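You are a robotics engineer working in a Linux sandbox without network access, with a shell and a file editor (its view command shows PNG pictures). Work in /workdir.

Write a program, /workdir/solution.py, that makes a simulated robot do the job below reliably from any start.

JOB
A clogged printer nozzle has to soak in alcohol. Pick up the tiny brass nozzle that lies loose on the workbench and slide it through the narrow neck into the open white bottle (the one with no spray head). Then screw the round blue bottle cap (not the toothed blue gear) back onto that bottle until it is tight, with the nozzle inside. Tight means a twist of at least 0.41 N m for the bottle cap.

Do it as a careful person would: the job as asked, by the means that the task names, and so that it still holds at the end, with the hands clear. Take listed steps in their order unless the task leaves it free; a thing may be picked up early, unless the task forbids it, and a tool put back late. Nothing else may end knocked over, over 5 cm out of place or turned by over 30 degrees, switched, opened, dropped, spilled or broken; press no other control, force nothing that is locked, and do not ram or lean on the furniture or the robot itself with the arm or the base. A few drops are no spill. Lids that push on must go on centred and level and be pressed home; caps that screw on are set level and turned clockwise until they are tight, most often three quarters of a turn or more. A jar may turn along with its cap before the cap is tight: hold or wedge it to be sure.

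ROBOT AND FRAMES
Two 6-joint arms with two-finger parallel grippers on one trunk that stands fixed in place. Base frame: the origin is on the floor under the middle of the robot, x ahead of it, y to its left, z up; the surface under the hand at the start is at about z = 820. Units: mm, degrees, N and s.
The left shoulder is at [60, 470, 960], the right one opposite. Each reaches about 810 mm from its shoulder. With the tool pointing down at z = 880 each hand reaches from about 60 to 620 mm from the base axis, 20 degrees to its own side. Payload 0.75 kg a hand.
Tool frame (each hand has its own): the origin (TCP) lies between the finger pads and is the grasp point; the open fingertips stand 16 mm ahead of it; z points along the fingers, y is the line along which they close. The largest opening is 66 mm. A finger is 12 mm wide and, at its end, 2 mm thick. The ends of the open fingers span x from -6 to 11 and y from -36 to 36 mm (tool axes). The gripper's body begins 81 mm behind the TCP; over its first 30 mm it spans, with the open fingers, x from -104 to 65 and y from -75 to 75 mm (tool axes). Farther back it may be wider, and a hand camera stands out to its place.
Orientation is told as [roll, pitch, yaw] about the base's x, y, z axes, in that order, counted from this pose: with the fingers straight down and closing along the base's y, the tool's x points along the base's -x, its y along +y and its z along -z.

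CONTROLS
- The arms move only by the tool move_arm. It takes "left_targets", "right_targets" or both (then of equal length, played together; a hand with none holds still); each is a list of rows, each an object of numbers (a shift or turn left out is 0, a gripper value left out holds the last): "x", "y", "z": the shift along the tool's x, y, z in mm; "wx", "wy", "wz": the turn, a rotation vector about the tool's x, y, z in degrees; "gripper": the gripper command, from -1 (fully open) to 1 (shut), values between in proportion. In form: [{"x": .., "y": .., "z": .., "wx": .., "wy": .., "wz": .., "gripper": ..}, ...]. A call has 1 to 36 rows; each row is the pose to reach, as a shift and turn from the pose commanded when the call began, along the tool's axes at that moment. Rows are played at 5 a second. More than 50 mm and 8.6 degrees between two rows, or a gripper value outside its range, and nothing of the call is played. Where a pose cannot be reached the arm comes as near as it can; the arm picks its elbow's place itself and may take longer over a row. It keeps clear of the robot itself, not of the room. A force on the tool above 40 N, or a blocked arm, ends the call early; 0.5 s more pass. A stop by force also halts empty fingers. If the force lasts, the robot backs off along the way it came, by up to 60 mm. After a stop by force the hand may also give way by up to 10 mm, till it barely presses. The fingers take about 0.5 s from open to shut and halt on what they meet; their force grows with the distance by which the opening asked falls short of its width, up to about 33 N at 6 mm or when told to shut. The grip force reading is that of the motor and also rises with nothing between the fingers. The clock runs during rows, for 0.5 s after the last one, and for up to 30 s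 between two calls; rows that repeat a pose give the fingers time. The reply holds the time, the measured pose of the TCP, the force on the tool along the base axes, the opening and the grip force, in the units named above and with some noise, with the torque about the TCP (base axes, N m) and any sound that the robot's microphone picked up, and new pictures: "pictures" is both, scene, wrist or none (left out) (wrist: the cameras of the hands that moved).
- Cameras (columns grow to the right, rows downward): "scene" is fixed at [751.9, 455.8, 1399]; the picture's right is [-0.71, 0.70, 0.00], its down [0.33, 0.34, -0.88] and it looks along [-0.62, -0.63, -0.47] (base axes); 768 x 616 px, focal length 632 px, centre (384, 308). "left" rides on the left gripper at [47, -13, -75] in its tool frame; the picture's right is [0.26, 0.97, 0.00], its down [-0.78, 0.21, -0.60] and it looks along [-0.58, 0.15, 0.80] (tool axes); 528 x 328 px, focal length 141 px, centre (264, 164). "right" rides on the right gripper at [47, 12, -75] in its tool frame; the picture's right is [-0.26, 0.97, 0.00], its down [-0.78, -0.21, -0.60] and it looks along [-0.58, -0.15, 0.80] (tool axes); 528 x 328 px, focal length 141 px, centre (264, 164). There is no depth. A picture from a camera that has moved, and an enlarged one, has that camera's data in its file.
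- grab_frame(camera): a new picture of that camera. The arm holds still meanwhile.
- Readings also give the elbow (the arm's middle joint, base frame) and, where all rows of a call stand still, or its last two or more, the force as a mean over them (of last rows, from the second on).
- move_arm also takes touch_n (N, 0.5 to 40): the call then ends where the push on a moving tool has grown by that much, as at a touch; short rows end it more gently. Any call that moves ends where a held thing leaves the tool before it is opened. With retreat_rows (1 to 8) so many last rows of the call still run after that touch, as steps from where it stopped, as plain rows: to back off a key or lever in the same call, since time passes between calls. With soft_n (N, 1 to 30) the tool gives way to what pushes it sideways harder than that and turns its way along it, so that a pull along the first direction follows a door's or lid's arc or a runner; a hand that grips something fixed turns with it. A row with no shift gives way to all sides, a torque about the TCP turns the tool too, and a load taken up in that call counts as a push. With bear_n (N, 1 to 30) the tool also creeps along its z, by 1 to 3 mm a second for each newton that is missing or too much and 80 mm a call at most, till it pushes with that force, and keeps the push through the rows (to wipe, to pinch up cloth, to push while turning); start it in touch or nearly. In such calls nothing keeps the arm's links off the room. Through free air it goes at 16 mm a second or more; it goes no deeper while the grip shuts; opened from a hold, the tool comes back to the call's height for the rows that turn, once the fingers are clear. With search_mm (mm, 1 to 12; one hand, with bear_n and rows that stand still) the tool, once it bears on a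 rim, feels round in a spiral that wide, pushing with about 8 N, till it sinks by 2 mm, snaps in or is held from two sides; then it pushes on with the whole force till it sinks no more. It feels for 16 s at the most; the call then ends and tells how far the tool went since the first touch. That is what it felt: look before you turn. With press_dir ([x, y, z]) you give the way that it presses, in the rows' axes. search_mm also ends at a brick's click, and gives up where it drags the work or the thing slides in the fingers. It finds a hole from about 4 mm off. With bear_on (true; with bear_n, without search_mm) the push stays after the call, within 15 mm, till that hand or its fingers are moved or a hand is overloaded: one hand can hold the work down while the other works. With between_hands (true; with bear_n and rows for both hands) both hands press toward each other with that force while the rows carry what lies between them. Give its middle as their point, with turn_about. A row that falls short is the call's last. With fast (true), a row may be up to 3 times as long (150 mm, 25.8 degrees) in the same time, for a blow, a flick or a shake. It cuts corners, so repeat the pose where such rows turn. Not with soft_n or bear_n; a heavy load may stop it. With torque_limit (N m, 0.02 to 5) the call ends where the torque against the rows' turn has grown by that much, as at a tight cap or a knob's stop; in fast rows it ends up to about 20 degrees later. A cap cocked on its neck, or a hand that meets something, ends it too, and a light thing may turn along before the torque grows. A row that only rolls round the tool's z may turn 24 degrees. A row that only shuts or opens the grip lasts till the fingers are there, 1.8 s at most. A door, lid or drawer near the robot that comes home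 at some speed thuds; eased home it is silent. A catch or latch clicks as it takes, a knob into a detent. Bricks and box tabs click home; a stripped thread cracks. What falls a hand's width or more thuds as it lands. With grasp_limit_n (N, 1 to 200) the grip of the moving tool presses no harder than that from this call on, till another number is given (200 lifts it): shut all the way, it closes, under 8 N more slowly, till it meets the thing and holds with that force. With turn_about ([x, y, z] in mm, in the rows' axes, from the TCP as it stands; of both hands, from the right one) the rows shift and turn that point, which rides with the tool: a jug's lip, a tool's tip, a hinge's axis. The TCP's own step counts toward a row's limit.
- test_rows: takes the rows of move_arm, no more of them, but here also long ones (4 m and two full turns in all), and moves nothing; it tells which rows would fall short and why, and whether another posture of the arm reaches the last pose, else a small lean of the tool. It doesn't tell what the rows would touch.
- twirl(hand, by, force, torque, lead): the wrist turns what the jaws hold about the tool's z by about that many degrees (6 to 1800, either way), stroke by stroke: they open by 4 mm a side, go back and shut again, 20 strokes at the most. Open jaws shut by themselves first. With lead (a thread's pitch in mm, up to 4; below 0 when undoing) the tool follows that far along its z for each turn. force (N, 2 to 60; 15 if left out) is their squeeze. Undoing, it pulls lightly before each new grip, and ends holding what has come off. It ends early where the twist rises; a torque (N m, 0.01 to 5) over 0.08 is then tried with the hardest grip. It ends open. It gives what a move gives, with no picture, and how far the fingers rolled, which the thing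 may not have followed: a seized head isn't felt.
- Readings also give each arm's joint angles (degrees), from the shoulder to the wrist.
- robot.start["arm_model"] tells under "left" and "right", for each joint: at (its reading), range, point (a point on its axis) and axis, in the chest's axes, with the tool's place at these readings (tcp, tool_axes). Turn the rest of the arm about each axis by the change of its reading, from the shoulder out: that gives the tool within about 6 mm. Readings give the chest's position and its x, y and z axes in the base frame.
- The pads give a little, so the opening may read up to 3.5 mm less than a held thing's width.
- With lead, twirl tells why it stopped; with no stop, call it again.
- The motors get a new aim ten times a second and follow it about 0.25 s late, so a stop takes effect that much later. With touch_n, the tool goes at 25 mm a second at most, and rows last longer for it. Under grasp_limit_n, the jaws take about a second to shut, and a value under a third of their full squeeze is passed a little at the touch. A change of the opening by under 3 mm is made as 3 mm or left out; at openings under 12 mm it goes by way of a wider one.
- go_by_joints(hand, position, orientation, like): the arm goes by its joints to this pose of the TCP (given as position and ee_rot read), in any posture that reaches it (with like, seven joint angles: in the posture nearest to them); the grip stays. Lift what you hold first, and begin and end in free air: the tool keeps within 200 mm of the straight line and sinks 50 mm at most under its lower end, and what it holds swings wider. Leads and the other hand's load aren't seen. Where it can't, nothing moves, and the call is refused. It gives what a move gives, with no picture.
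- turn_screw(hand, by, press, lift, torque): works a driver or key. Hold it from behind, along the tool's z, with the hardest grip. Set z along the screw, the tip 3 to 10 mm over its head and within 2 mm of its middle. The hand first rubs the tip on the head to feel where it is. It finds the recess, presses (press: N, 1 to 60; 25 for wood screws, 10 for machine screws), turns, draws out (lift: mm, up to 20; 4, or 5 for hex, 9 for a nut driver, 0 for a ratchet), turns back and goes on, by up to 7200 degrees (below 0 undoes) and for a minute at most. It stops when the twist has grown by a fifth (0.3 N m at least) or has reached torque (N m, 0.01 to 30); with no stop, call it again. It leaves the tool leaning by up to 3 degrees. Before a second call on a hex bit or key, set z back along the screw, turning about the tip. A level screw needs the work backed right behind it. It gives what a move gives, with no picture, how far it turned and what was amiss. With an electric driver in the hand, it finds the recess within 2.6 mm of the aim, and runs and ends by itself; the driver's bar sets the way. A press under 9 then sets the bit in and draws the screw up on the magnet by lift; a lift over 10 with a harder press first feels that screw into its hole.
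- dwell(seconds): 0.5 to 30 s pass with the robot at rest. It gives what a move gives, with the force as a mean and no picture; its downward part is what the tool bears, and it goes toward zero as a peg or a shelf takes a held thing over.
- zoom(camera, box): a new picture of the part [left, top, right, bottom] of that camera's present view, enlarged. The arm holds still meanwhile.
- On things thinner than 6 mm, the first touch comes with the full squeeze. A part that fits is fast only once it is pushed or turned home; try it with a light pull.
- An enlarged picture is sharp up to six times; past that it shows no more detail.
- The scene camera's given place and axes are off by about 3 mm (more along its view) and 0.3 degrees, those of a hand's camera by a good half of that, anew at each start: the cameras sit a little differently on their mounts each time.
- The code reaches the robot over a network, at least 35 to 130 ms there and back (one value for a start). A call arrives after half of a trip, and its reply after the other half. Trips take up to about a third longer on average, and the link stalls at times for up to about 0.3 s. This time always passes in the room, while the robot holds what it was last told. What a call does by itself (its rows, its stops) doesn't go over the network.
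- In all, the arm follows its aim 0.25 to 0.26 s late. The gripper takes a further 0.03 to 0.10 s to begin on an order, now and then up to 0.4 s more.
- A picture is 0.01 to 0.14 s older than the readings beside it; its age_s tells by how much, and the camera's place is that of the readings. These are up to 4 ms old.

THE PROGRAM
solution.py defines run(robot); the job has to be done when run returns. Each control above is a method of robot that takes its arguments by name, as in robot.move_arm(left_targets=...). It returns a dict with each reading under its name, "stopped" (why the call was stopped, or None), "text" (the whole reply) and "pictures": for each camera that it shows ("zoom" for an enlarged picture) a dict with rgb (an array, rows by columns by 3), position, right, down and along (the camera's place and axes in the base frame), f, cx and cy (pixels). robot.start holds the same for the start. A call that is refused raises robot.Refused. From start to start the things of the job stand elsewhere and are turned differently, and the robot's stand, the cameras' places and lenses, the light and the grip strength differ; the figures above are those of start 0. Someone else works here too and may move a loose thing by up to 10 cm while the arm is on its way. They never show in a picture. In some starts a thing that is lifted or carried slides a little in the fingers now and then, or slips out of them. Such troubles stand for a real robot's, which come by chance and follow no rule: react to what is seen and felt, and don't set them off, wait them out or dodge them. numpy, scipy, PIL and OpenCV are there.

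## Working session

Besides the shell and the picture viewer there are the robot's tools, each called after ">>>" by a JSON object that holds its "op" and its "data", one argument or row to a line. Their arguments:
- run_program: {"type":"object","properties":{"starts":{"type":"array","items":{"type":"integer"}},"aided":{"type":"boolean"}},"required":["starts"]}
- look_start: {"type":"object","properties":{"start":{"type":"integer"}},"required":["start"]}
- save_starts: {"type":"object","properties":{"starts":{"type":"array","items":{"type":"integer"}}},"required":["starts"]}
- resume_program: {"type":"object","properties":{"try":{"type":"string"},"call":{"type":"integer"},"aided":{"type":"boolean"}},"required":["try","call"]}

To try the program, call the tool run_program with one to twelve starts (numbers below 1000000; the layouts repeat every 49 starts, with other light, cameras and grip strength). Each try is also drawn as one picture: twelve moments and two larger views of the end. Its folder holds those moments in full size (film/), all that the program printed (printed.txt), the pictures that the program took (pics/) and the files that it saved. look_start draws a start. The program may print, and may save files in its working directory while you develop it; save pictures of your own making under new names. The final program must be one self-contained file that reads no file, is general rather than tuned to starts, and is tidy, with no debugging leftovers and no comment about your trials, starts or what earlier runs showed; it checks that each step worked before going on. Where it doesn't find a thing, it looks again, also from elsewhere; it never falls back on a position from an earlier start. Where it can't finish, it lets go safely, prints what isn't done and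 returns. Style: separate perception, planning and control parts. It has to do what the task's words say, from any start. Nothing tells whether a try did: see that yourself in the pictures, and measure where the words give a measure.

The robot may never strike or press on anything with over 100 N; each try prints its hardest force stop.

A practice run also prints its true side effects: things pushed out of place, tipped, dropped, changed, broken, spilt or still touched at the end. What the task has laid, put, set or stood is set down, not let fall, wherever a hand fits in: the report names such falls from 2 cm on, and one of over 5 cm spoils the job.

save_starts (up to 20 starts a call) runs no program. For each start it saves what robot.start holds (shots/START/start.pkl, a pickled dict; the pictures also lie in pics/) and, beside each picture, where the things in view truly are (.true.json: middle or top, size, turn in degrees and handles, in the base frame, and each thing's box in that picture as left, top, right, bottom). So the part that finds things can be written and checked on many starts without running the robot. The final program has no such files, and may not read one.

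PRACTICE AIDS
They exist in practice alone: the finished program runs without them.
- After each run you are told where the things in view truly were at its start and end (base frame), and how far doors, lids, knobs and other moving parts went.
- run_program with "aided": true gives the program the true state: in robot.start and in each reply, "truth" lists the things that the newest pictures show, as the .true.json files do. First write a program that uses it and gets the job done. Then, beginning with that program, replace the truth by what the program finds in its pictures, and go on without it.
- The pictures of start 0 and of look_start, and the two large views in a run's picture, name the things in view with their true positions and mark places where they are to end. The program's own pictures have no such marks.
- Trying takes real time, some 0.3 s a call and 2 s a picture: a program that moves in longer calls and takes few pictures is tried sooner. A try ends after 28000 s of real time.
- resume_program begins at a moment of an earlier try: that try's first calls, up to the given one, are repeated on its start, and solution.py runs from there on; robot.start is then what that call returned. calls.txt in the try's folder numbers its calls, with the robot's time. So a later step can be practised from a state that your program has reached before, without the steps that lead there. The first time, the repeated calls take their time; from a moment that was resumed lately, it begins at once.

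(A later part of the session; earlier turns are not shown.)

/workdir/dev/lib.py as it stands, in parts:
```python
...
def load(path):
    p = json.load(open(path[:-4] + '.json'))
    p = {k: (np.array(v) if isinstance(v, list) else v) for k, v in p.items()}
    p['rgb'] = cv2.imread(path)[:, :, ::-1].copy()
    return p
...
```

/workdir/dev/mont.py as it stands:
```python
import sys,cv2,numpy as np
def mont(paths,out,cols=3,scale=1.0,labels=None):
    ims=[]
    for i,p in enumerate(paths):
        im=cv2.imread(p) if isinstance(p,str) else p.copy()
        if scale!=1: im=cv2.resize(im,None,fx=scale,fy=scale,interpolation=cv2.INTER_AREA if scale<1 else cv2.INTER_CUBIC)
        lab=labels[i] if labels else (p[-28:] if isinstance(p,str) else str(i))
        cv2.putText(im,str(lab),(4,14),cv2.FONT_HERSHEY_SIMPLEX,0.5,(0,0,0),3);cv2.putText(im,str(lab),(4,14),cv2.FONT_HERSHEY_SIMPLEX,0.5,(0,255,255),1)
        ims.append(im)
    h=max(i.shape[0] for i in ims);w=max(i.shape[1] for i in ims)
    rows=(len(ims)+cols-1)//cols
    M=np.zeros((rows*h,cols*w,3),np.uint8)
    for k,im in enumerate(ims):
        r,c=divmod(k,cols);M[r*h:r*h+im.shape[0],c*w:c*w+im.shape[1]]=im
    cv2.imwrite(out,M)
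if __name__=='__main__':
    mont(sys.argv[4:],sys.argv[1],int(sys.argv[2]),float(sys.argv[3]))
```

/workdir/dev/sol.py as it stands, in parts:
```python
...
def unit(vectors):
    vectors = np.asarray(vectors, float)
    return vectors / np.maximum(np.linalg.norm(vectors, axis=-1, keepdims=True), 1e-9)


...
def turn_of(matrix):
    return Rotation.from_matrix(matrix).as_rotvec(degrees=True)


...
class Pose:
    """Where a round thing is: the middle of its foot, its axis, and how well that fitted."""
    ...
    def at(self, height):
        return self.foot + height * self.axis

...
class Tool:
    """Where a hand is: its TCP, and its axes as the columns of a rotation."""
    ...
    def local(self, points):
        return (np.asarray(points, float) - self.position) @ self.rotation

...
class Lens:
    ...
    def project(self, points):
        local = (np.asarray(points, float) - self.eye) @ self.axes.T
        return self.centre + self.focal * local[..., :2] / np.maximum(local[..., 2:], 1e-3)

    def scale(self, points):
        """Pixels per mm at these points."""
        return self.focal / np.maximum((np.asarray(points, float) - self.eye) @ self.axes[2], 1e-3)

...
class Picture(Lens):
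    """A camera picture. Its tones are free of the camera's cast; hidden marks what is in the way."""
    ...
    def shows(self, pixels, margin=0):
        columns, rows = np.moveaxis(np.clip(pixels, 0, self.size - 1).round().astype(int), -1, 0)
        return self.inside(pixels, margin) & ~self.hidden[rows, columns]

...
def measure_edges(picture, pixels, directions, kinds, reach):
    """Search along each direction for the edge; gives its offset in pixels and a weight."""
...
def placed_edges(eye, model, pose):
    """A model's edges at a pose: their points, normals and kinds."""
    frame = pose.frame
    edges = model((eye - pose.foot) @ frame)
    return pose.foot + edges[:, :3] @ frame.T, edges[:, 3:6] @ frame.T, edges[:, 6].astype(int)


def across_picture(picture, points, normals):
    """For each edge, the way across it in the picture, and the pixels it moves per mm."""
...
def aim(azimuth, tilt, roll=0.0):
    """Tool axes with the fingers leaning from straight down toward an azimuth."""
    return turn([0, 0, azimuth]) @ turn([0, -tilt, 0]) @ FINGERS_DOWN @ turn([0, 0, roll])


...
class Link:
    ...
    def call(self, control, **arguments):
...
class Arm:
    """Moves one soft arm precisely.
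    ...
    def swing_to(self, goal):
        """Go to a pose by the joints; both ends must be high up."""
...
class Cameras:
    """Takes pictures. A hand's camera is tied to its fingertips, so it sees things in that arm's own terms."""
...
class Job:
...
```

```bash
cd /workdir && cut -c1-210 runs/015_start6/log.txt
```

```text
[  0.0 c0]  > put_nozzle_in
[  0.0 c1]       TRUE brass nozzle [384.0, 169.0, 830.0] 0 12.0
[  0.0 c1]       TRUE alcohol bottle [444.0, -29.0, 909.0] 0 -34.0
[  0.0 c1]       TRUE bottle cap [360.0, -170.0, 828.0] 0 -90.0
[  0.0 c2]    = fit_bottle #0 scene Pose([444.3 -29.7 819.8] [ 0.4  0.3 57.3] q0.80) moved [ 0.6  2.3 -0.2]
[  0.0 c4]    = fit_nozzle #1 scene Pose([385.6 170.2 820. ] [ 0.  -0.1 57.3] q0.88) moved [-3.5 -7.4  0. ]
[  0.0 c4]    = plan_nozzle_grasp (0.89, R[z[ 14.4 -13.3 -53.8] x[-39.6  36.5 -19.6]])
[  0.0 c4]    = plan_nozzle_grasp (inf, None)
[  0.0 c4]    > pick_nozzle left Pose([385.6 170.2 820. ] [ 0.  -0.1 57.3] q0.88) R[z[ 14.4 -13.3 -53.8] x[-39.6  36.5 -19.6]]
[  4.6 c5]        grip l 32.0 -> 32.0 force 0.1
[ 10.7 c8]        move l to [384.7 171.  905.1] err [-1.2  0.4 -1. ] rot 0.4 w 32.0 q [ 43.  11. 110.   0.  40.   0.]
[ 10.7 c9]      = camera_offset #2 hand [-0.6 -1.4  2.5]
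[ 10.7 c10]      = fit_nozzle #3 hand Pose([384.9 165.6 819. ] [-0.1  0.  57.3] q0.84) moved [-0.7 -4.6 -1. ]
[ 12.4 c11]        move l to [384.  166.4 869.2] err [-0.5 -1.3  0.1] rot 0.1 w 32.0 q [ 43.  15. 111.  -0.  34.   1.]
[ 12.4 c12]      = fit_nozzle #4 hand Pose([384.8 165.7 818.5] [ 0.1  0.1 57.3] q0.80) moved [-0.1  0.1 -0.5]
[ 14.5 c13]        move l to [383.9 166.5 851.7] err [ 0.2 -0.7  0.2] rot 0.4 w 32.0 q [ 43.  17. 113.   0.  30.   1.]
[ 14.5 c14]      = fit_nozzle #5 hand Pose([385.1 165.7 818.7] [ 0.3  0.1 57.3] q0.83) moved [0.4 0.  0.1]
[ 19.0 c18]        move l to [384.3 166.6 843.8] err [ 0.1 -0.9  0.5] rot 0.2 w 32.0 q [ 43.  18. 113.   0.  29.   1.]
[ 19.0 c19]      = fit_nozzle #6 hand Pose([385.5 165.5 819.1] [ 0.2  0.1 57.3] q0.83) moved [ 0.4 -0.3  0.4]
[ 20.8 c20]        grip l 0 -> 6.8 force 32.9
[ 22.3 c21]        move l to [387.2 165.  885.2] err [-0.6  0.7 -0.5] rot 0.1 w 6.8 q [ 43.  13. 111.  -1.  36.   1.]
[ 22.3 c22]         TRUE brass nozzle [385.0, 170.0, 870.0] 2 15.0
[ 22.3 c22]      = fit_pose #7 hand Pose([386.2 166.8 858. ] [ 0.1 -1.  57.3] q0.95)
[ 22.3 c22]      = nozzle_in_hand Pose([10.4  0.4 24.6] [-20.9  -0.4 -53.4] q0.95)
[ 22.3 c22]    = pick_nozzle Pose([10.4  0.4 24.6] [-20.9  -0.4 -53.4] q0.95)
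[ 22.3 c22]    > drop_nozzle left Pose([10.4  0.4 24.6] [-20.9  -0.4 -53.4] q0.95)
[ 25.0 c23]        move l to [ 386.6  165.7 1052.6] err [-0.3  1.3 -0.4] rot 0.1 w 6.8 q [43.  3. 90. -1. 66.  1.]
[ 25.0 c24]         TRUE brass nozzle [384.0, 170.0, 1038.0] 1 15.0
[ 25.0 c24]      = fit_bottle #8 scene Pose([444.4 -29.5 819.7] [ 0.5  0.3 57.3] q0.80) moved [ 0.6  0.5 -0.3]
[ 30.7 c28]        move l to [ 441.3  -24.4 1057.3] err [ 1.3  1.  -2.4] rot 0.5 w 6.8 q [52. 29. 58. -0. 53.  0.]
[ 30.7 c29]         TRUE brass nozzle [444.0, -23.0, 1039.0] 19 7.0
[ 30.7 c29]      = fit_pose #9 hand Pose([ 447.7  -29.4 1029.4] [-11.6  13.4  54.5] q0.82)
[ 30.7 c29]      = nozzle_in_hand Pose([10.2  0.3 24.7] [-21.   -0.9 -53.3] q0.82)
[ 30.7 c30]      = fit_bottle #10 hand Pose([440.3 -35.  822.1] [ 0.8  1.2 57.3] q0.90) moved [-2.7 -2.7  2. ]
[ 32.5 c31]        move l to [ 438.7  -26.8 1034.3] err [-0.3 -0.1  0.4] rot 0.5 w 6.8 q [53. 29. 63. -1. 49.  1.]
[ 32.5 c32]         TRUE brass nozzle [440.0, -27.0, 1019.0] 19 7.0
[ 32.5 c32]      = fit_bottle #11 hand Pose([440.1 -34.4 821.9] [ 0.9  1.1 57.3] q0.85) moved [ 0.2  0.4 -0.1]
[ 37.3 c36]        move l to [ 438.8  -26.3 1019.1] err [1.1 0.4 0.5] rot 0.3 w 6.8 q [53. 29. 65. -1. 46.  1.]
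[ 37.3 c37]         TRUE brass nozzle [442.0, -26.0, 1004.0] 20 8.0
[ 37.3 c37]      = fit_bottle #12 hand Pose([438.6 -32.3 821.9] [ 1.5  0.4 57.3] q0.86) moved [ 0.3 -0.  -0.1]
[ 37.3 c38]      = fit_pose #13 hand Pose([445.3 -32.1 994. ] [-12.3  14.   54.2] q0.71)
[ 37.3 c38]      = nozzle_in_hand Pose([10.2  0.4 24.9] [-20.7  -0.9 -53.4] q0.71)
[ 38.7 c39]        grip l 20 -> 19.8 force 0.1
[ 40.3 c40]        move l to [ 439.9  -26.  1049.4] err [-0.5  0.8 -5.6] rot 0.5 w 19.8 q [53. 29. 61. -1. 51.  1.]
[ 40.3 c41]         TRUE brass nozzle [433.0, -23.0, 828.0] 86 -127.0
[ 41.3 c42]      move l to [ 439.4  -25.2 1051.9] err [ 0.3 -0.2 -1.3] rot 0.0 w 19.8 q [53. 29. 59. -1. 52.  1.]
[ 45.5 c44]      move l to [ 262.5  124.  1184.4] err [-0.2  0.5  0.5] rot 0.3 w 19.8 q [ 60.  18.  41.  -0. 123.  60.]
[ 45.5 c46]    = fit_nozzle #14 scene None
[ 45.5 c46]  > screw_cap_on
[ 45.5 c46]    > take_cap
[ 45.5 c47]      = fit_bottle #15 scene Pose([444.5 -29.5 819.7] [ 0.4  0.3 57.3] q0.80) moved [ 0.5  0.4 -0.3]
[ 45.5 c49]      = fit_cap #16 scene Pose([ 358.6 -172.2  820.3] [ 0.9  1.  57.3] q0.85) moved [3.9 5.3 0.3]
[ 48.0 c50]        grip r 50.0 -> 50.0 force 0.0
[ 52.0 c52]        move r to [ 359.3 -171.5 1051. ] err [-0.7  0.9 -0.7] rot 0.5 w 50.0 q [45. 13. 75. -0. 93.  0.]
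[ 52.0 c55]      = plan_cap_grasp (0.04, R[z[  0.    0.  -57.3] x[-55.4 -14.8   0. ]])
[ 52.0 c55]      > pick_cap Pose([ 358.6 -172.2  820. ] [ 0.   0.  57.3] q0.00) R[z[  0.    0.  -57.3] x[-55.4 -14.8   0. ]]
[ 56.4 c57]          move r to [ 359.6 -171.9  899. ] err [0.7 0.1 1. ] rot 0.1 w 50.0 q [45. 18. 96. -0. 65. 30.]
[ 56.4 c58]        = camera_offset #17 hand [ 0.1 -1.3 -0.9]
[ 56.4 c59]        = fit_cap #18 hand Pose([ 357.6 -169.2  818.8] [ 0.4 -0.6 57.3] q0.85) moved [-1.   2.9 -1.2]
[ 58.0 c60]          move r to [ 358.7 -169.1  862.8] err [ 1.2 -1.2  0.8] rot 0.3 w 50.0 q [45. 22. 99.  0. 59. 30.]
[ 58.0 c61]        = fit_cap #19 hand Pose([ 359.4 -170.1  817.9] [ 4.1 -0.8 57.1] q0.89) moved [ 2.4 -1.  -0.9]
[ 62.1 c64]          move r to [ 361.8 -170.1  845.4] err [ 0.2  0.3 -0.1] rot 0.3 w 50.0 q [43. 25. 97.  4. 60. 27.]
[ 62.1 c65]        = fit_cap #20 hand Pose([ 359.9 -169.9  819.8] [ 4.4 -1.6 57.1] q0.91) moved [0.5 0.1 2. ]
[ 64.4 c67]          move r to [ 362.3 -170.2  839.8] err [ 0.1  0.1 -0.1] rot 0.3 w 50.0 q [43. 26. 98.  5. 59. 25.]
[ 64.4 c68]        = fit_cap #21 hand Pose([ 360.3 -170.2  819.9] [ 4.4 -1.8 57.1] q0.92) moved [ 0.4 -0.3  0.1]
[ 65.9 c69]          grip r 0 -> 29.9 force 33.4
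[ 67.5 c70]          move r to [ 363.1 -170.5  864.7] err [ 0.2 -0.8 -1.9] rot 0.3 w 29.9 q [43. 24. 96.  4. 63. 26.]
[ 67.5 c71]           TRUE bottle cap [361.0, -171.0, 851.0] 1 -90.0
[ 67.5 c71]        = fit_pose #22 hand Pose([ 360.8 -171.2  843.3] [ 4.2 -1.1 57.1] q0.91)
[ 67.5 c71]        = cap_in_hand Pose([ 1.   0.  19.6] [  0.3   0.1 -57.3] q0.91)
[ 67.5 c71]      = pick_cap Pose([ 1.   0.  19.6] [  0.3   0.1 -57.3] q0.91)
[ 67.5 c71]    = take_cap (Pose([ 1.   0.  19.6] [  0.3   0.1 -57.3] q0.91), arr)
[ 70.4 c72]      move r to [ 363.3 -171.3 1052.5] err [-1.8  1.3 -1.3] rot 0.3 w 30.0 q [43. 15. 72.  4. 96. 29.]
[ 73.4 c74]      move r to [ 371.3 -252.1 1075. ] err [ 0.5 -0.5 -1.2] rot 0.6 w 30.0 q [35. -3. 91.  0. 81.  0.]
[ 73.4 c74]    > take_bottle
[ 73.4 c75]         TRUE bottle cap [374.0, -254.0, 1062.0] 14 -71.0
[ 73.4 c75]      = fit_bottle #23 scene Pose([444.4 -29.5 819.7] [ 0.5  0.3 57.3] q0.81) moved [ 0.4  0.3 -0.3]
[ 75.3 c76]        grip l 66.0 -> 65.6 force 0.0
[ 82.3 c80]        move l to [ 406.3   21.5 1009.5] err [ 1.6  1.  -3. ] rot 0.7 w 65.6 q [ 52.  17. 115.   1. -37.  -0.]
[ 82.3 c81]         TRUE bottle cap [373.0, -254.0, 1061.0] 13 -71.0
[ 82.3 c81]      = fit_bottle #24 hand Pose([433.6 -34.6 823.1] [ 2.2  0.7 57.3] q0.83) moved [-5.1 -3.7  3. ]
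[ 83.8 c82]        move l to [ 441.4  -38.1 1012.4] err [-1.1  0.1 -2.9] rot 0.3 w 65.6 q [ 53.  27.  98.   1. -29.   1.]
[ 83.8 c83]      = fit_bottle #25 hand Pose([437.7 -38.6 822.5] [ 1.1  1.9 57.3] q0.59) moved [ 0.8 -0.3 -0.6]
[ 85.2 c84]        move l to [443.4 -39.7 982. ] err [ 0.7 -0.6 -0.5] rot 0.2 w 65.6 q [ 53.  31.  98.   1. -35.   1.]
[ 85.2 c85]      = fit_bottle #26 hand Pose([434.8 -35.1 821.7] [ 2.   1.5 57.2] q0.59) moved [-0.   2.2 -0.8]
[ 86.6 c86]        move l to [442.4 -37.  961.1] err [-0.1 -1.1  1.7] rot 0.4 w 65.6 q [ 53.  33.  99.   1. -37.   2.]
[ 86.6 c87]      = fit_bottle #27 hand Pose([435.3 -33.5 822.2] [ 2.1  1.1 57.3] q0.61) moved [0.5 0.5 0.5]
[ 88.8 c89]        move l to [442.9 -36.1 961.6] err [ 0.3 -0.7 -0.1] rot 0.1 w 65.6 q [ 53.  33.  99.   1. -36.   2.]
[ 88.8 c90]         TRUE bottle cap [373.0, -254.0, 1060.0] 13 -71.0
[ 88.8 c90]      = fit_bottle #28 hand Pose([435.2 -33.7 823. ] [ 2.2  1.1 57.2] q0.64) moved [ 0.2 -0.3  0.7]
[ 91.3 c91]        move l to [443.  -36.4 932.3] err [-0.1 -0.3  2.7] rot 0.3 w 65.6 q [ 53.  36.  99.   0. -40.   2.]
[ 92.7 c92]        grip l 0 -> 60.9 force 32.8
[ 92.7 c92]    = plan_capping_place (1.81, [ 370. -105.  820.])
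[ 92.7 c92]    > carry_bottle [ 370. -105.  820.]
[ 98.1 c96]        move l to [443.4 -36.8 945. ] err [0.1 0.  0.7] rot 0.2 w 60.9 q [ 53.  35.  99.   0. -39.   2.]
[101.5 c97]        move l to [ 372.9 -110.3  945. ] err [-0.8  1.1  1.1] rot 0.5 w 60.9 q [ 62.  38.  93.  -0. -35.   3.]
[103.3 c98]        move l to [ 372.9 -110.3  932. ] err [-0.3  0.1  3.4] rot 0.5 w 60.9 q [ 62.  40.  92.   1. -38.   1.]
[103.3 c98]    > seat_cap Pose([ 1.   0.  19.6] [  0.3   0.1 -57.3] q0.91)
[110.8 c101]        move r to [ 368.7 -105.3 1052.6] err [-0.   1.4  0.4] rot 0.3 w 29.9 q [  50.   25.   56.    0.   99. -150.]
[110.8 c102]         TRUE alcohol bottle [373.0, -104.0, 909.0] 1 -43.0
[110.8 c102]         TRUE bottle cap [373.0, -102.0, 1042.0] 1 93.0
[110.8 c102]      = fit_pose #29 hand Pose([ 367.9 -102.8 1033.5] [-0.1 -0.3 57.3] q0.73)
[110.8 c102]      = cap_in_hand Pose([-0.5 -1.2 19.5] [ -0.1   0.1 -57.3] q0.73)
[110.8 c102]      = fit_bottle #30 hand Pose([ 359.3 -105.8  822. ] [ 2.5  0.8 57.2] q0.88) moved [-2.8  1.6  1.8]
[113.7 c104]        move r to [ 368.9 -104.  1037.3] err [ 0.1 -0.5 -0.7] rot 0.5 w 29.9 q [  49.   27.   56.    1.  100. -150.]
[113.7 c105]         TRUE bottle cap [373.0, -103.0, 1025.0] 4 93.0
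[113.7 c105]      = fit_pose #31 hand Pose([ 367.5 -103.8 1017.1] [ 2.4  1.2 57.2] q0.64)
[113.7 c105]      = cap_in_hand Pose([-0.2 -1.3 19.5] [ -0.1   0.1 -57.3] q0.64)
[113.7 c105]      = fit_bottle #32 hand Pose([ 357.6 -106.9  821.3] [ 3.3  1.1 57.2] q0.73) moved [ 0.4 -0.1 -0.8]
[118.2 c109]        move r to [ 369.5 -104.1 1027.5] err [-0.   0.5  0.6] rot 0.2 w 30.0 q [  49.   28.   57.    2.   99. -151.]
[118.2 c110]         TRUE alcohol bottle [373.0, -105.0, 909.0] 1 -43.0
[118.2 c110]         TRUE bottle cap [374.0, -102.0, 1017.0] 5 93.0
[118.2 c110]      = fit_pose #33 hand Pose([ 368.1 -103.  1008.9] [ 2.9  1.5 57.2] q0.76)
[118.2 c110]      = cap_in_hand Pose([ 0.1 -1.  19.2] [ -0.3  -0.6 -57.3] q0.76)
[118.2 c110]      = fit_bottle #34 hand Pose([ 356.8 -108.7  822.7] [ 3.8  1.7 57.2] q0.74) moved [ 0.8 -0.3  1.2]
[122.4 c114]        move r to [ 370.2 -104.  1023.5] err [0.2 0.3 0.5] rot 0.1 w 30.0 q [  49.   28.   57.    2.   99. -151.]
[122.4 c115]         TRUE bottle cap [374.0, -102.0, 1013.0] 6 93.0
[122.4 c115]      = fit_pose #35 hand Pose([ 369.  -103.2 1005. ] [ 3.5  2.3 57.1] q0.79)
[122.4 c115]      = cap_in_hand Pose([ 0.2 -1.  19. ] [ -0.1  -1.  -57.3] q0.79)
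[122.4 c115]      = fit_bottle #36 hand Pose([ 356.4 -108.9  823.9] [ 4.2  1.6 57.1] q0.71) moved [ 0.8 -0.5  1.1]
[126.5 c119]        move r to [ 371.  -104.6 1024.3] err [-0.2 -0.9 -1.4] rot 0.3 w 30.0 q [  49.   28.   57.    2.   99. -151.]
[126.5 c120]         TRUE bottle cap [374.0, -104.0, 1011.0] 6 93.0
[126.5 c120]      = fit_pose #37 hand Pose([ 369.  -105.3 1003.3] [ 4.1  2.4 57.1] q0.79)
[126.5 c120]      = cap_in_hand Pose([-0.  -0.8 19.7] [  0.   -1.1 -57.3] q0.79)
[126.5 c120]      = fit_bottle #38 hand Pose([ 355.5 -109.1  823. ] [ 4.3  1.4 57.1] q0.69) moved [-0.5 -0.6 -0.8]
[130.6 c124]        move r to [ 370.8 -105.1 1024.1] err [ 0.4  1.5 -1.3] rot 0.3 w 30.0 q [  49.   28.   57.    3.   98. -151.]
[130.6 c125]         TRUE bottle cap [375.0, -102.0, 1011.0] 6 93.0
[130.6 c125]      = fit_pose #39 hand Pose([ 369.2 -102.9 1003.2] [ 3.9  1.7 57.1] q0.79)
[130.6 c125]      = cap_in_hand Pose([-0.1 -1.  19.7] [ -0.1  -1.1 -57.3] q0.79)
[130.6 c125]      = fit_bottle #40 hand Pose([ 355.9 -108.9  823.1] [ 4.3  1.5 57.1] q0.72) moved [0.3 0.3 0.1]
[132.1 c126]        move r to [ 371.3 -105.  1014.1] err [0.3 0.8 3.3] rot 0.6 w 30.0 q [  48.   28.   59.    3.   97. -151.]
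[145.6 c127]         TEXT the right tool went since the first touch: [-3.3, -1.5, -7.9]
[145.6 c127]         TEXT stopped in row 10 (right hand): it sank and bears again, or is held from two sides; the commanded pose is now the measured one
[145.6 c127]        felt Tool([ 368.1 -106.4 1008.9] z[ -1.9   1.3 -57.3])
[146.5 c128]        move r to [ 368.1 -106.4 1007.1] err [-1.1 -0.8  9.3] rot 1.3 w 29.9 q [  48.   26.   62.    3.   95. -151.]
[146.5 c128]      !! seat_cap the cap did not go down to the thread
[146.5 c128]    !! screw_cap_on the cap did not go down to the thread
[146.5 c128]  cpu 9.51862645
```

View /workdir/runs/015_start6/film.png

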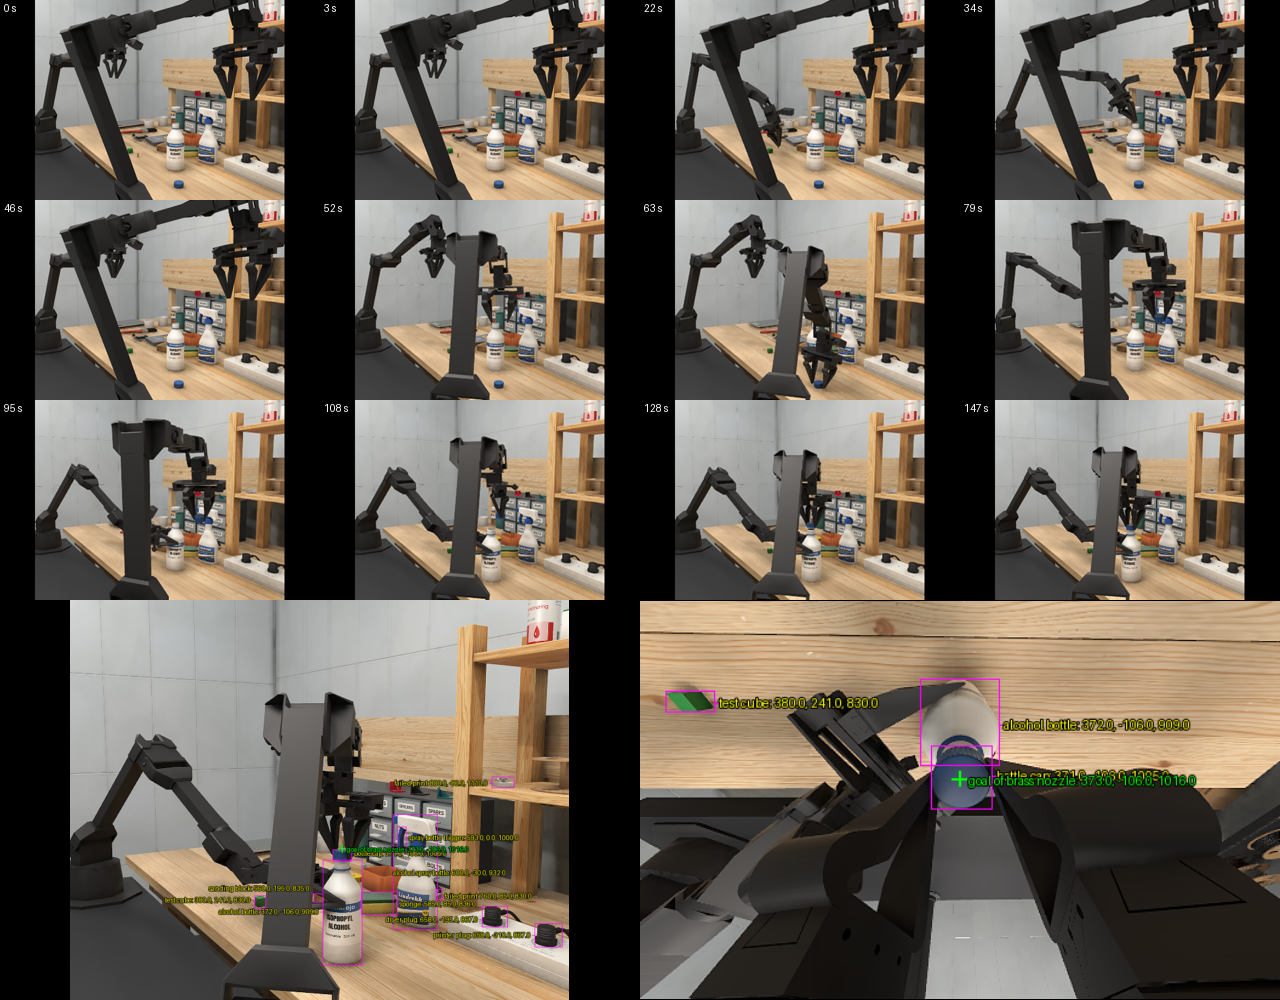

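```bash
cd /workdir/dev && cat > dbg.py <<'EOF'
import sys; sys.path.insert(0,'/workdir/dev')
import numpy as np, cv2, pickle, json, glob
import sol
from sol import *
from mont import mont
np.set_printoptions(precision=2,suppress=True,linewidth=200)
def start(i):
    s=pickle.load(open(f'/workdir/shots/{i}/start.pkl','rb')); T={}
    for c in ['scene','left','right']:
        for t in json.load(open(f'/workdir/shots/{i}/pics/000_{c}.true.json'))['things']: T.setdefault(t['name'],t)
    return s,T
def loadpic(path):
    p=json.load(open(path[:-4]+'.json')); p['rgb']=cv2.imread(path)[:,:,::-1].copy(); return p
def rundir(n): return glob.glob('/workdir/runs/%03d_*'%int(n))[0]
def unconv(x):
    if isinstance(x,tuple) and x and x[0]=='Pose': return Pose(*x[1:])
    if isinstance(x,tuple) and x and x[0]=='Tool': return Tool(*x[1:])
    if isinstance(x,str) and hasattr(sol,x): return getattr(sol,x)
    return x
def fits(n):
    out=[]
    for name,d,a,k,r in pickle.load(open(rundir(n)+'/fits.pkl','rb')):
        p=Picture.__new__(Picture); p.__dict__.update(d)
        p.rgb=cv2.imdecode(d['rgb'],1).astype(np.float32); p.hidden=np.unpackbits(d['hidden'])[:p.rgb.shape[0]*p.rgb.shape[1]].reshape(p.rgb.shape[:2])>0
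        out.append((name,p,[unconv(x) for x in a],k,unconv(r)))
    return out
def overlay(pic, items, size=520, box=None, whole=False, dots=True):
    allp=[]
    for m,pose in items:
        points,normals,kinds=placed_edges(pic.eye,m,pose); sh=pic.shows(pic.project(points),3)
        allp.append((points[sh],normals[sh],kinds[sh],pic.project(points[sh])))
    P=np.vstack([a[3] for a in allp]) if allp else np.zeros((0,2))
    if box is None:
        if len(P)==0 or whole: P=np.array([[0,0],pic.size-1.]); f=0.5
        else: f=0.62
        lo,hi=P.min(0),P.max(0); c=(lo+hi)/2; h=max((hi-lo).max()*f,12)
    else: c,h=np.array(box[:2]),box[2]
    k=size/(2*h)
    M=np.array([[k,0,size/2-k*c[0]],[0,k,size/2-k*c[1]]])
    rgb=pic.rgb.copy(); edge=pic.hidden^ndimage.binary_erosion(pic.hidden,border_value=1); rgb[edge]=(255,0,255)
    im=cv2.warpAffine(np.ascontiguousarray(rgb[:,:,::-1]).astype(np.uint8),M,(size,size),flags=cv2.INTER_CUBIC)
    for (m,pose),(points,normals,kinds,pixels) in zip(items,allp):
        if len(points)==0 or not dots: continue
        fin=max(2.0,0.6*float(pic.scale(pose.foot)))
        f,w=measure_edges(pic,pixels,across_picture(pic,points,normals)[0],kinds,fin)
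        for p,a,b in zip(pixels,f,w):
            u=M@np.r_[p,1]
            col=(0,255,0) if b>0.3 and abs(a)<0.55*fin else ((0,200,255) if b>0.3 else (0,0,255))
            cv2.circle(im,(int(u[0]*8),int(u[1]*8)),10,col,-1,cv2.LINE_AA,3)
    return im
MODEL={'fit_bottle':'bottle_edges','fit_cap':'cap_edges','fit_nozzle':'nozzle_edges'}
def show(F,idx,size=420,cols=3,whole=False,out='/workdir/dev/m1.png'):
    ims=[]
    for i in idx:
        name,p,a,k,r=F[i]
        if name=='camera_offset': ims.append(overlay(p,[],size)); continue
        m=a[0] if name=='fit_pose' else getattr(sol,MODEL[name])
        g=a[1] if name=='fit_pose' else a[0]
        ims.append(overlay(p,[(m,r if r is not None else g)],size,whole=whole or r is None))
    mont(ims,out,cols,labels=['%d %s %s'%(i,F[i][0],'NONE' if F[i][4] is None else '') for i in idx])
if __name__=='__main__':
    show(fits(sys.argv[1]),[int(x) for x in sys.argv[2].split(',')],int(sys.argv[3]) if len(sys.argv)>3 else 420,whole=len(sys.argv)>4)
EOF
python dbg.py 15 19,22,29,30,39,40,12,13,27
```

```text
(no output)
```

View /workdir/dev/m1.png

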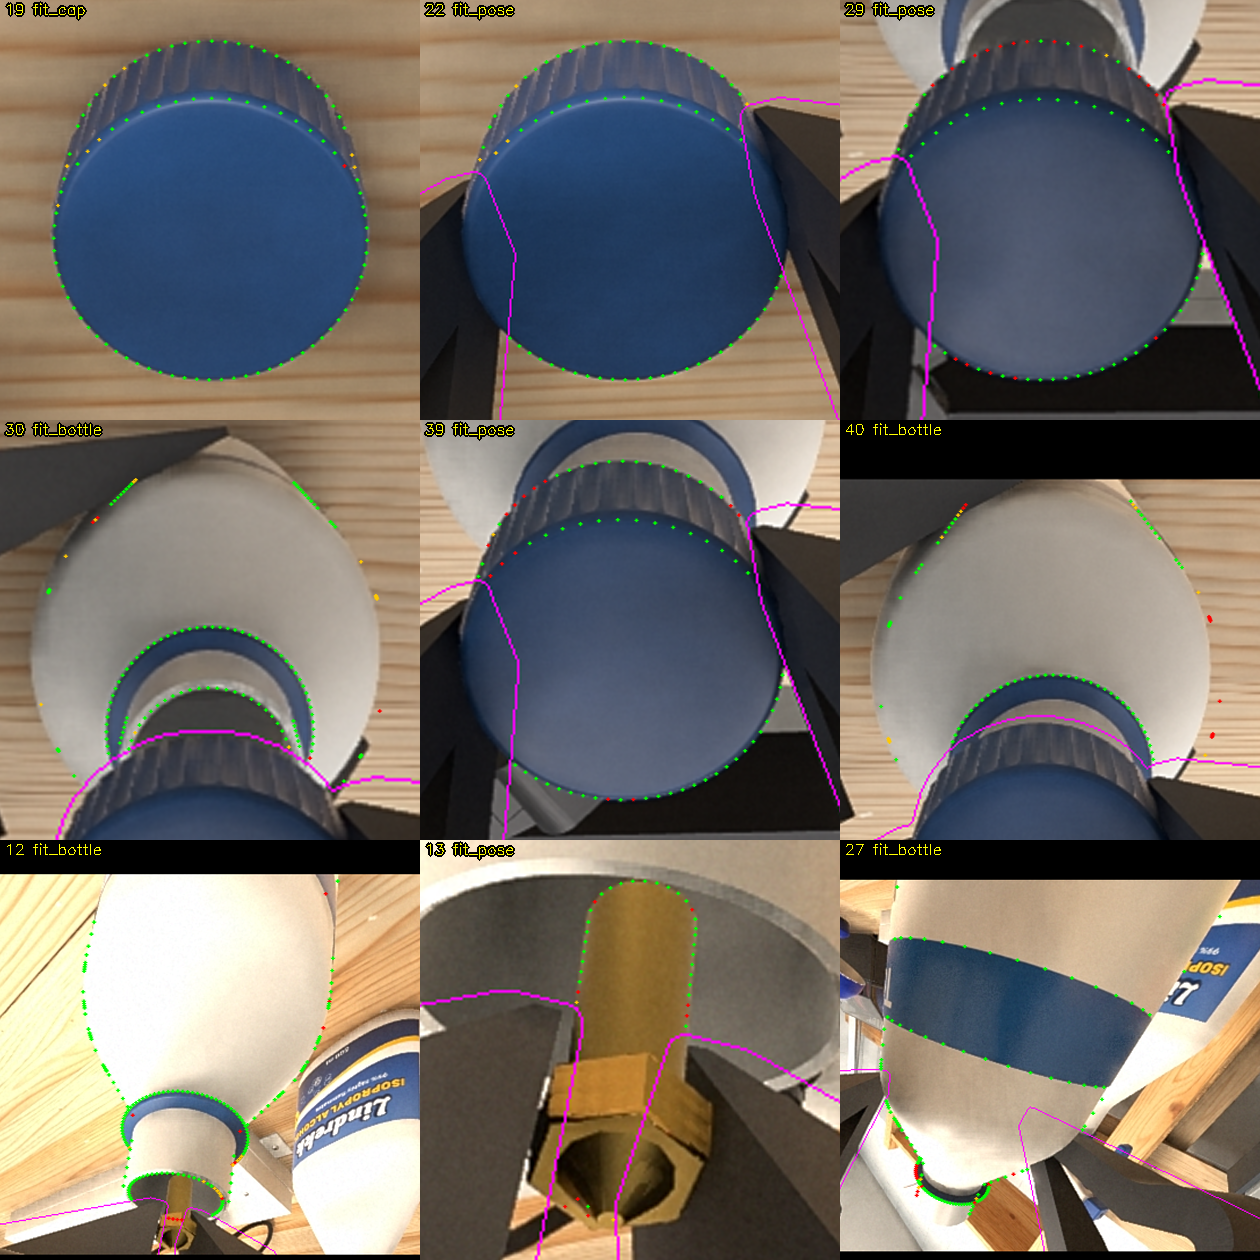

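```bash
cd /workdir/dev && ls ../runs/015_start6/pics | head -8; ls ../runs/015_start6/pics | wc -l; cat ../runs/015_start6/pics/$(ls ../runs/015_start6/pics | grep zoom.json | tail -1); echo; cat > t.py <<'EOF'
from dbg import *
F=fits(15)
for i in (22,29,31,33,35,37,39):
    n,p,a,k,r=F[i]
    print(i,p.focal,p.centre,p.size,'cam frame foot',(r.foot-p.eye)@p.axes.T,'top',(r.at(16)-p.eye)@p.axes.T, np.abs(p.axes@p.axes.T-np.eye(3)).max())
EOF
python t.py
```

```text
000_left.json
000_left.png
000_right.json
000_right.png
000_scene.json
000_scene.png
001_scene.json
001_scene.png
92
{"position": [424.6, -98.2, 1094.2], "right": [0.084, -0.9964, 0.0067], "down": [-0.7522, -0.059, 0.6562], "along": [-0.6535, -0.0603, -0.7545], "f": 443.6, "cx": 259.3, "cy": 280.7, "age_s": 0.114}
22 562.6 [259.5 243.5] [528 328] cam frame foot [  0.6  -17.47 104.64] top [ 0.58 -8.   91.74] 5.322494013137194e-05
29 353.6 [256.  294.2] [528 328] cam frame foot [  0.56 -17.27 104.76] top [ 0.6  -7.7  91.94] 9.455233734851628e-05
31 434.3 [268.1 280.8] [528 328] cam frame foot [  0.57 -17.26 104.57] top [ 0.6  -7.68 91.75] 9.82652785330841e-05
33 435.2 [263.5 281.1] [528 328] cam frame foot [  0.65 -17.36 104.39] top [ 0.51 -7.72 91.62] 0.00013863512974789615
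35 439.4 [261.9 280.6] [528 328] cam frame foot [  0.68 -17.31 104.21] top [ 0.42 -7.69 91.43] 7.388013003894203e-05
37 434.3 [268.1 280.8] [528 328] cam frame foot [  0.73 -17.32 104.25] top [ 0.44 -7.71 91.47] 9.328294877330392e-05
39 443.6 [258.8 280.2] [528 328] cam frame foot [  0.7  -17.34 104.29] top [ 0.43 -7.71 91.51] 0.000133777863512914
```

```bash
cd /workdir/dev && head -c 1500 ../runs/015_start6/calls.txt; cat > t.py <<'EOF'
from dbg import *
s,T=start(6)
class L: readings=s
arms={x:Arm(L,x) for x in('left','right')}
C=Cameras(L,arms.values())
for f in sorted(glob.glob('../runs/015_start6/pics/*zoom.json')):
    d=json.load(open(f))
    if d['position'][2]>1390: continue
    ax=unit([d['right'],d['down'],d['along']])
    side='left' if d['position'][1]>-60 else 'right'
    eye,axes=C.mounts[side]
    R=ax.T@axes
    print(f[-14:],side,np.array(d['position'])-R@eye,R[:,2]*57.3)
EOF
python t.py
```

```text
1 0.1 s grab_frame
2 2.3 s zoom
3 2.8 s grab_frame
4 2.9 s zoom
5 4.6 s move_arm
6 7.4 s move_arm
7 9.8 s move_arm
8 10.7 s move_arm
9 10.8 s zoom
10 10.9 s zoom
11 12.4 s move_arm
12 12.5 s zoom
13 14.5 s move_arm
14 14.5 s zoom
15 16.1 s move_arm
16 17.0 s move_arm
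17 18.0 s move_arm
18 19.0 s move_arm
19 19.0 s zoom
20 20.8 s move_arm
21 22.3 s move_arm
22 22.4 s zoom
23 25.0 s move_arm
24 25.1 s zoom
25 27.8 s move_arm
26 28.8 s move_arm
27 29.7 s move_arm
28 30.7 s move_arm
29 30.8 s zoom
30 30.9 s zoom
31 32.5 s move_arm
32 32.6 s zoom
33 34.2 s move_arm
34 35.3 s move_arm
35 36.3 s move_arm
36 37.3 s move_arm
37 37.3 s zoom
38 37.5 s zoom
39 38.7 s move_arm
40 40.3 s move_arm
41 40.3 s zoom
42 41.3 s move_arm
43 44.5 s move_arm
44 45.5 s move_arm
45 45.5 s grab_frame
46 45.7 s zoom
47 45.8 s zoom
48 46.3 s grab_frame
49 46.5 s zoom
50 48.0 s move_arm
51 51.0 s move_arm
52 52.0 s move_arm
53 52.0 s grab_frame
54 52.1 s grab_frame
55 52.2 s grab_frame
56 54.0 s move_arm
57 56.4 s move_arm
58 56.5 s zoom
59 56.6 s zoom
60 58.0 s move_arm
61 58.1 s zoom
62 60.2 s move_arm
63 61.1 s move_arm
64 62.1 s move_arm
65 62.2 s zoom
66 63.5 s move_arm
67 64.4 s move_arm
68 64.5 s zoom
69 65.9 s move_arm
70 67.5 s move_arm
71 67.6 s zoom
72 70.4 s move_arm
73 72.2 s move_arm
74 73.4 s move_arm
75 73.4 s zoom
76 75.3 s move_arm
77 78.8 s go_by_joints
78 80.4 s move_arm
79 81.4 s move_arm
80 82.3 s move_arm
81 82.4 s zoom
82 83.8 s move_arm
83 83.9 s zoom
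84 85.2 s move_arm
85 85.3 s /002_zoom.json right [-101.02 -796.55 1200.36] [26.16 42.11 28.73]
/004_zoom.json right [-101.02 -796.55 1200.36] [26.16 42.11 28.73]
/010_zoom.json left [383.26 171.07 904.39] [ 14.19 -13.17 -53.93]
/011_zoom.json left [383.37 171.17 904.5 ] [ 14.19 -13.17 -53.93]
/013_zoom.json left [383.16 164.78 869.01] [ 14.38 -13.29 -53.85]
/015_zoom.json left [383.81 165.62 851.99] [ 14.47 -13.54 -53.76]
/021_zoom.json left [384.2  165.38 844.71] [ 14.33 -13.37 -53.84]
/025_zoom.json left [386.03 165.44 884.99] [ 15.03 -13.36 -53.65]
/027_zoom.json right [-101.02 -796.55 1200.36] [26.16 42.11 28.73]
/033_zoom.json left [ 441.94  -23.58 1055.15] [ 22.57 -28.78 -44.1 ]
/034_zoom.json left [ 441.94  -23.58 1055.16] [ 22.57 -28.79 -44.1 ]
/036_zoom.json left [ 438.05  -27.09 1035.15] [ 22.89 -28.82 -43.91]
/042_zoom.json left [ 439.13  -25.98 1020.11] [ 22.8  -29.03 -43.83]
/043_zoom.json left [ 439.13  -25.98 1020.01] [ 22.8  -29.02 -43.83]
/047_zoom.json left [ 439.17  -25.5  1044.25] [ 22.61 -28.67 -44.16]
/053_zoom.json right [-101.02 -796.55 1200.36] [26.16 42.11 28.73]
/054_zoom.json right [-101.02 -796.55 1200.36] [26.16 42.11 28.73]
/056_zoom.json right [-101.02 -796.55 1200.36] [26.16 42.11 28.73]
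/066_zoom.json right [ 360.45 -172.    899.64] [ -0.02  -0.03 -57.3 ]
/067_zoom.json right [ 360.47 -171.99  899.35] [ -0.01  -0.01 -57.3 ]
/070_zoom.json right [ 360.11 -170.43  862.98] [ -0.21   0.46 -57.3 ]
/074_zoom.json right [ 361.94 -169.71  845.37] [ -4.03   0.82 -57.15]
/078_zoom.json right [ 362.53 -170.3   839.89] [ -4.69   1.58 -57.08]
/081_zoom.json right [ 363.22 -171.23  862.97] [ -4.55   1.12 -57.11]
/086_zoom.json right [-101.02 -796.55 1200.36] [26.16 42.11 28.73]
/093_zoom.json left [ 406.82   22.75 1006.76] [ 35.17 -44.91  -5.43]
/096_zoom.json left [ 439.5   -38.08 1009.87] [ 34.59 -45.3   -5.81]
/098_zoom.json left [443.07 -39.75 981.36] [ 34.84 -45.28  -4.31]
/100_zoom.json left [441.28 -37.67 962.83] [ 34.64 -45.39  -4.78]
/103_zoom.json left [442.2  -36.52 962.01] [ 34.69 -45.29  -5.35]
/119_zoom.json right [ 367.28 -103.28 1053.24] [  0.     0.08 -57.3 ]
/123_zoom.json right [ 367.67 -103.69 1036.72] [ -2.53  -1.43 -57.23]
/128_zoom.json right [ 368.38 -102.97 1028.42] [ -3.31  -1.18 -57.19]
/134_zoom.json right [ 369.33 -102.97 1024.39] [ -3.98  -1.52 -57.14]
/139_zoom.json right [ 369.54 -105.02 1022.71] [ -4.53  -1.51 -57.1 ]
/145_zoom.json right [ 369.77 -102.94 1022.67] [ -4.34  -0.85 -57.13]
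```

```bash
cd /workdir && cat dev/sol.py > solution.py && cat >> solution.py <<'EOF'

def run(robot):
    np.set_printoptions(precision=2,suppress=True,linewidth=200)
    job=Job(robot); arm=job.right
    def rep(tag):
        t0=arm.tool
        r=robot.grab_frame(camera='right'); d=r['pictures']['right']; 
        arm.link.call('dwell',seconds=0.6); t=arm.tool
        d2=robot.grab_frame(camera='right')['pictures']['right']
        ax=unit([d2['right'],d2['down'],d2['along']])
        print(tag,'left_position' in r,'creep',t.position-t0.position,'mount',t.local(d2['position']),'rot',turn_of((ax@t.rotation).T@job.cameras.mounts['right'][1]))
    rep('start')
    for roll in (0,-75,-150,75,150):
        arm.swing_to(Tool(np.array([370.,-300,1060]),aim(30,0,roll))); rep(roll)
    for tilt in (30,60):
        arm.swing_to(Tool(np.array([400.,-300,1100]),aim(30,tilt,0))); rep(('tilt',tilt))
    print(robot.zoom(camera='right',box=[100,100,200,162]).keys())
EOF
```

```text
(no output)
```

>>> {"op": "run_program", "data": {
  "starts": [6],
  "aided": true
}}

```text
start 6: the program ran to its end; ended at 40 s after 34 calls; force stops 0; side effects: none; picture: runs/016_start6/film.png
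truly, at the start (base frame, mm): brass nozzle middle [384.0, 169.0, 830.0], turned 12.0 degrees; alcohol bottle middle [444.0, -29.0, 909.0], turned -34.0 degrees; lamp head middle [544.0, -660.0, 977.0], turned to -0.0 degrees (shut 0.0, open 60.0); test cube middle [380.0, 241.0, 830.0], turned -90.0 degrees; spray bottle trigger middle [593.0, 0.0, 1000.0], turned to -0.0 degrees (shut 0.0, open 20.0); bottle cap middle [360.0, -170.0, 828.0], turned -90.0 degrees
truly, at the end (base frame, mm): brass nozzle middle [384.0, 169.0, 830.0], turned 12.0 degrees; alcohol bottle middle [444.0, -29.0, 909.0], turned -34.0 degrees; bottle cap middle [360.0, -170.0, 828.0], turned -90.0 degrees; printer plug middle [658.0, -310.0, 867.0], turned -90.0 degrees; dryer plug middle [658.0, -195.0, 867.0], turned -90.0 degrees; lamp plug middle [658.0, -425.0, 867.0], turned -90.0 degrees; spray bottle trigger middle [593.0, 0.0, 1000.0], turned to -0.0 degrees (shut 0.0, open 20.0); alcohol spray bottle middle [600.0, -30.0, 932.0], turned -76.0 degrees; test cube middle [380.0, 241.0, 830.0], turned -90.0 degrees
truly, parts that move: lamp head turns from 0 (shut) to 60 (open) degrees: -0 at the start, -0 to -0 on the way, -0 at the end; spray bottle trigger turns from 0 (shut) to 20 (open) degrees: -0 at the start, -0 to -0 on the way, -0 at the end
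start False creep [ 0.   0.2 -0.1] mount [ 47.58  13.1  -75.65] rot [-0.06  0.01  0.08]
0 False creep [ 0.1  0.9 -0.8] mount [ 47.5   12.84 -75.75] rot [-0.04 -0.    0.05]
-75 False creep [-0.2 -0.1  0.1] mount [ 46.63  12.83 -75.6 ] rot [-0.17 -0.02  0.02]
-150 False creep [0.1 0.1 0.1] mount [ 46.41  12.29 -75.62] rot [-0.12 -0.07  0.03]
75 False creep [0.  0.  0.2] mount [ 47.79  12.11 -75.48] rot [ 0.01 -0.07 -0.02]
150 False creep [0.1 0.1 0.2] mount [ 47.33  11.9  -75.49] rot [-0.05 -0.14  0.04]
('tilt', 30) False creep [ 0.  -0.2 -0.1] mount [ 47.1   13.02 -75.91] rot [-0.07 -0.01  0.03]
('tilt', 60) False creep [ 0.5 -1.1 -0.2] mount [ 47.36  13.14 -75.88] rot [-0.06 -0.01 -0.  ]
dict_keys(['stopped', 'text', '5.28 times; it has an f, cx and cy of its own', 'truth', 'pictures'])
```

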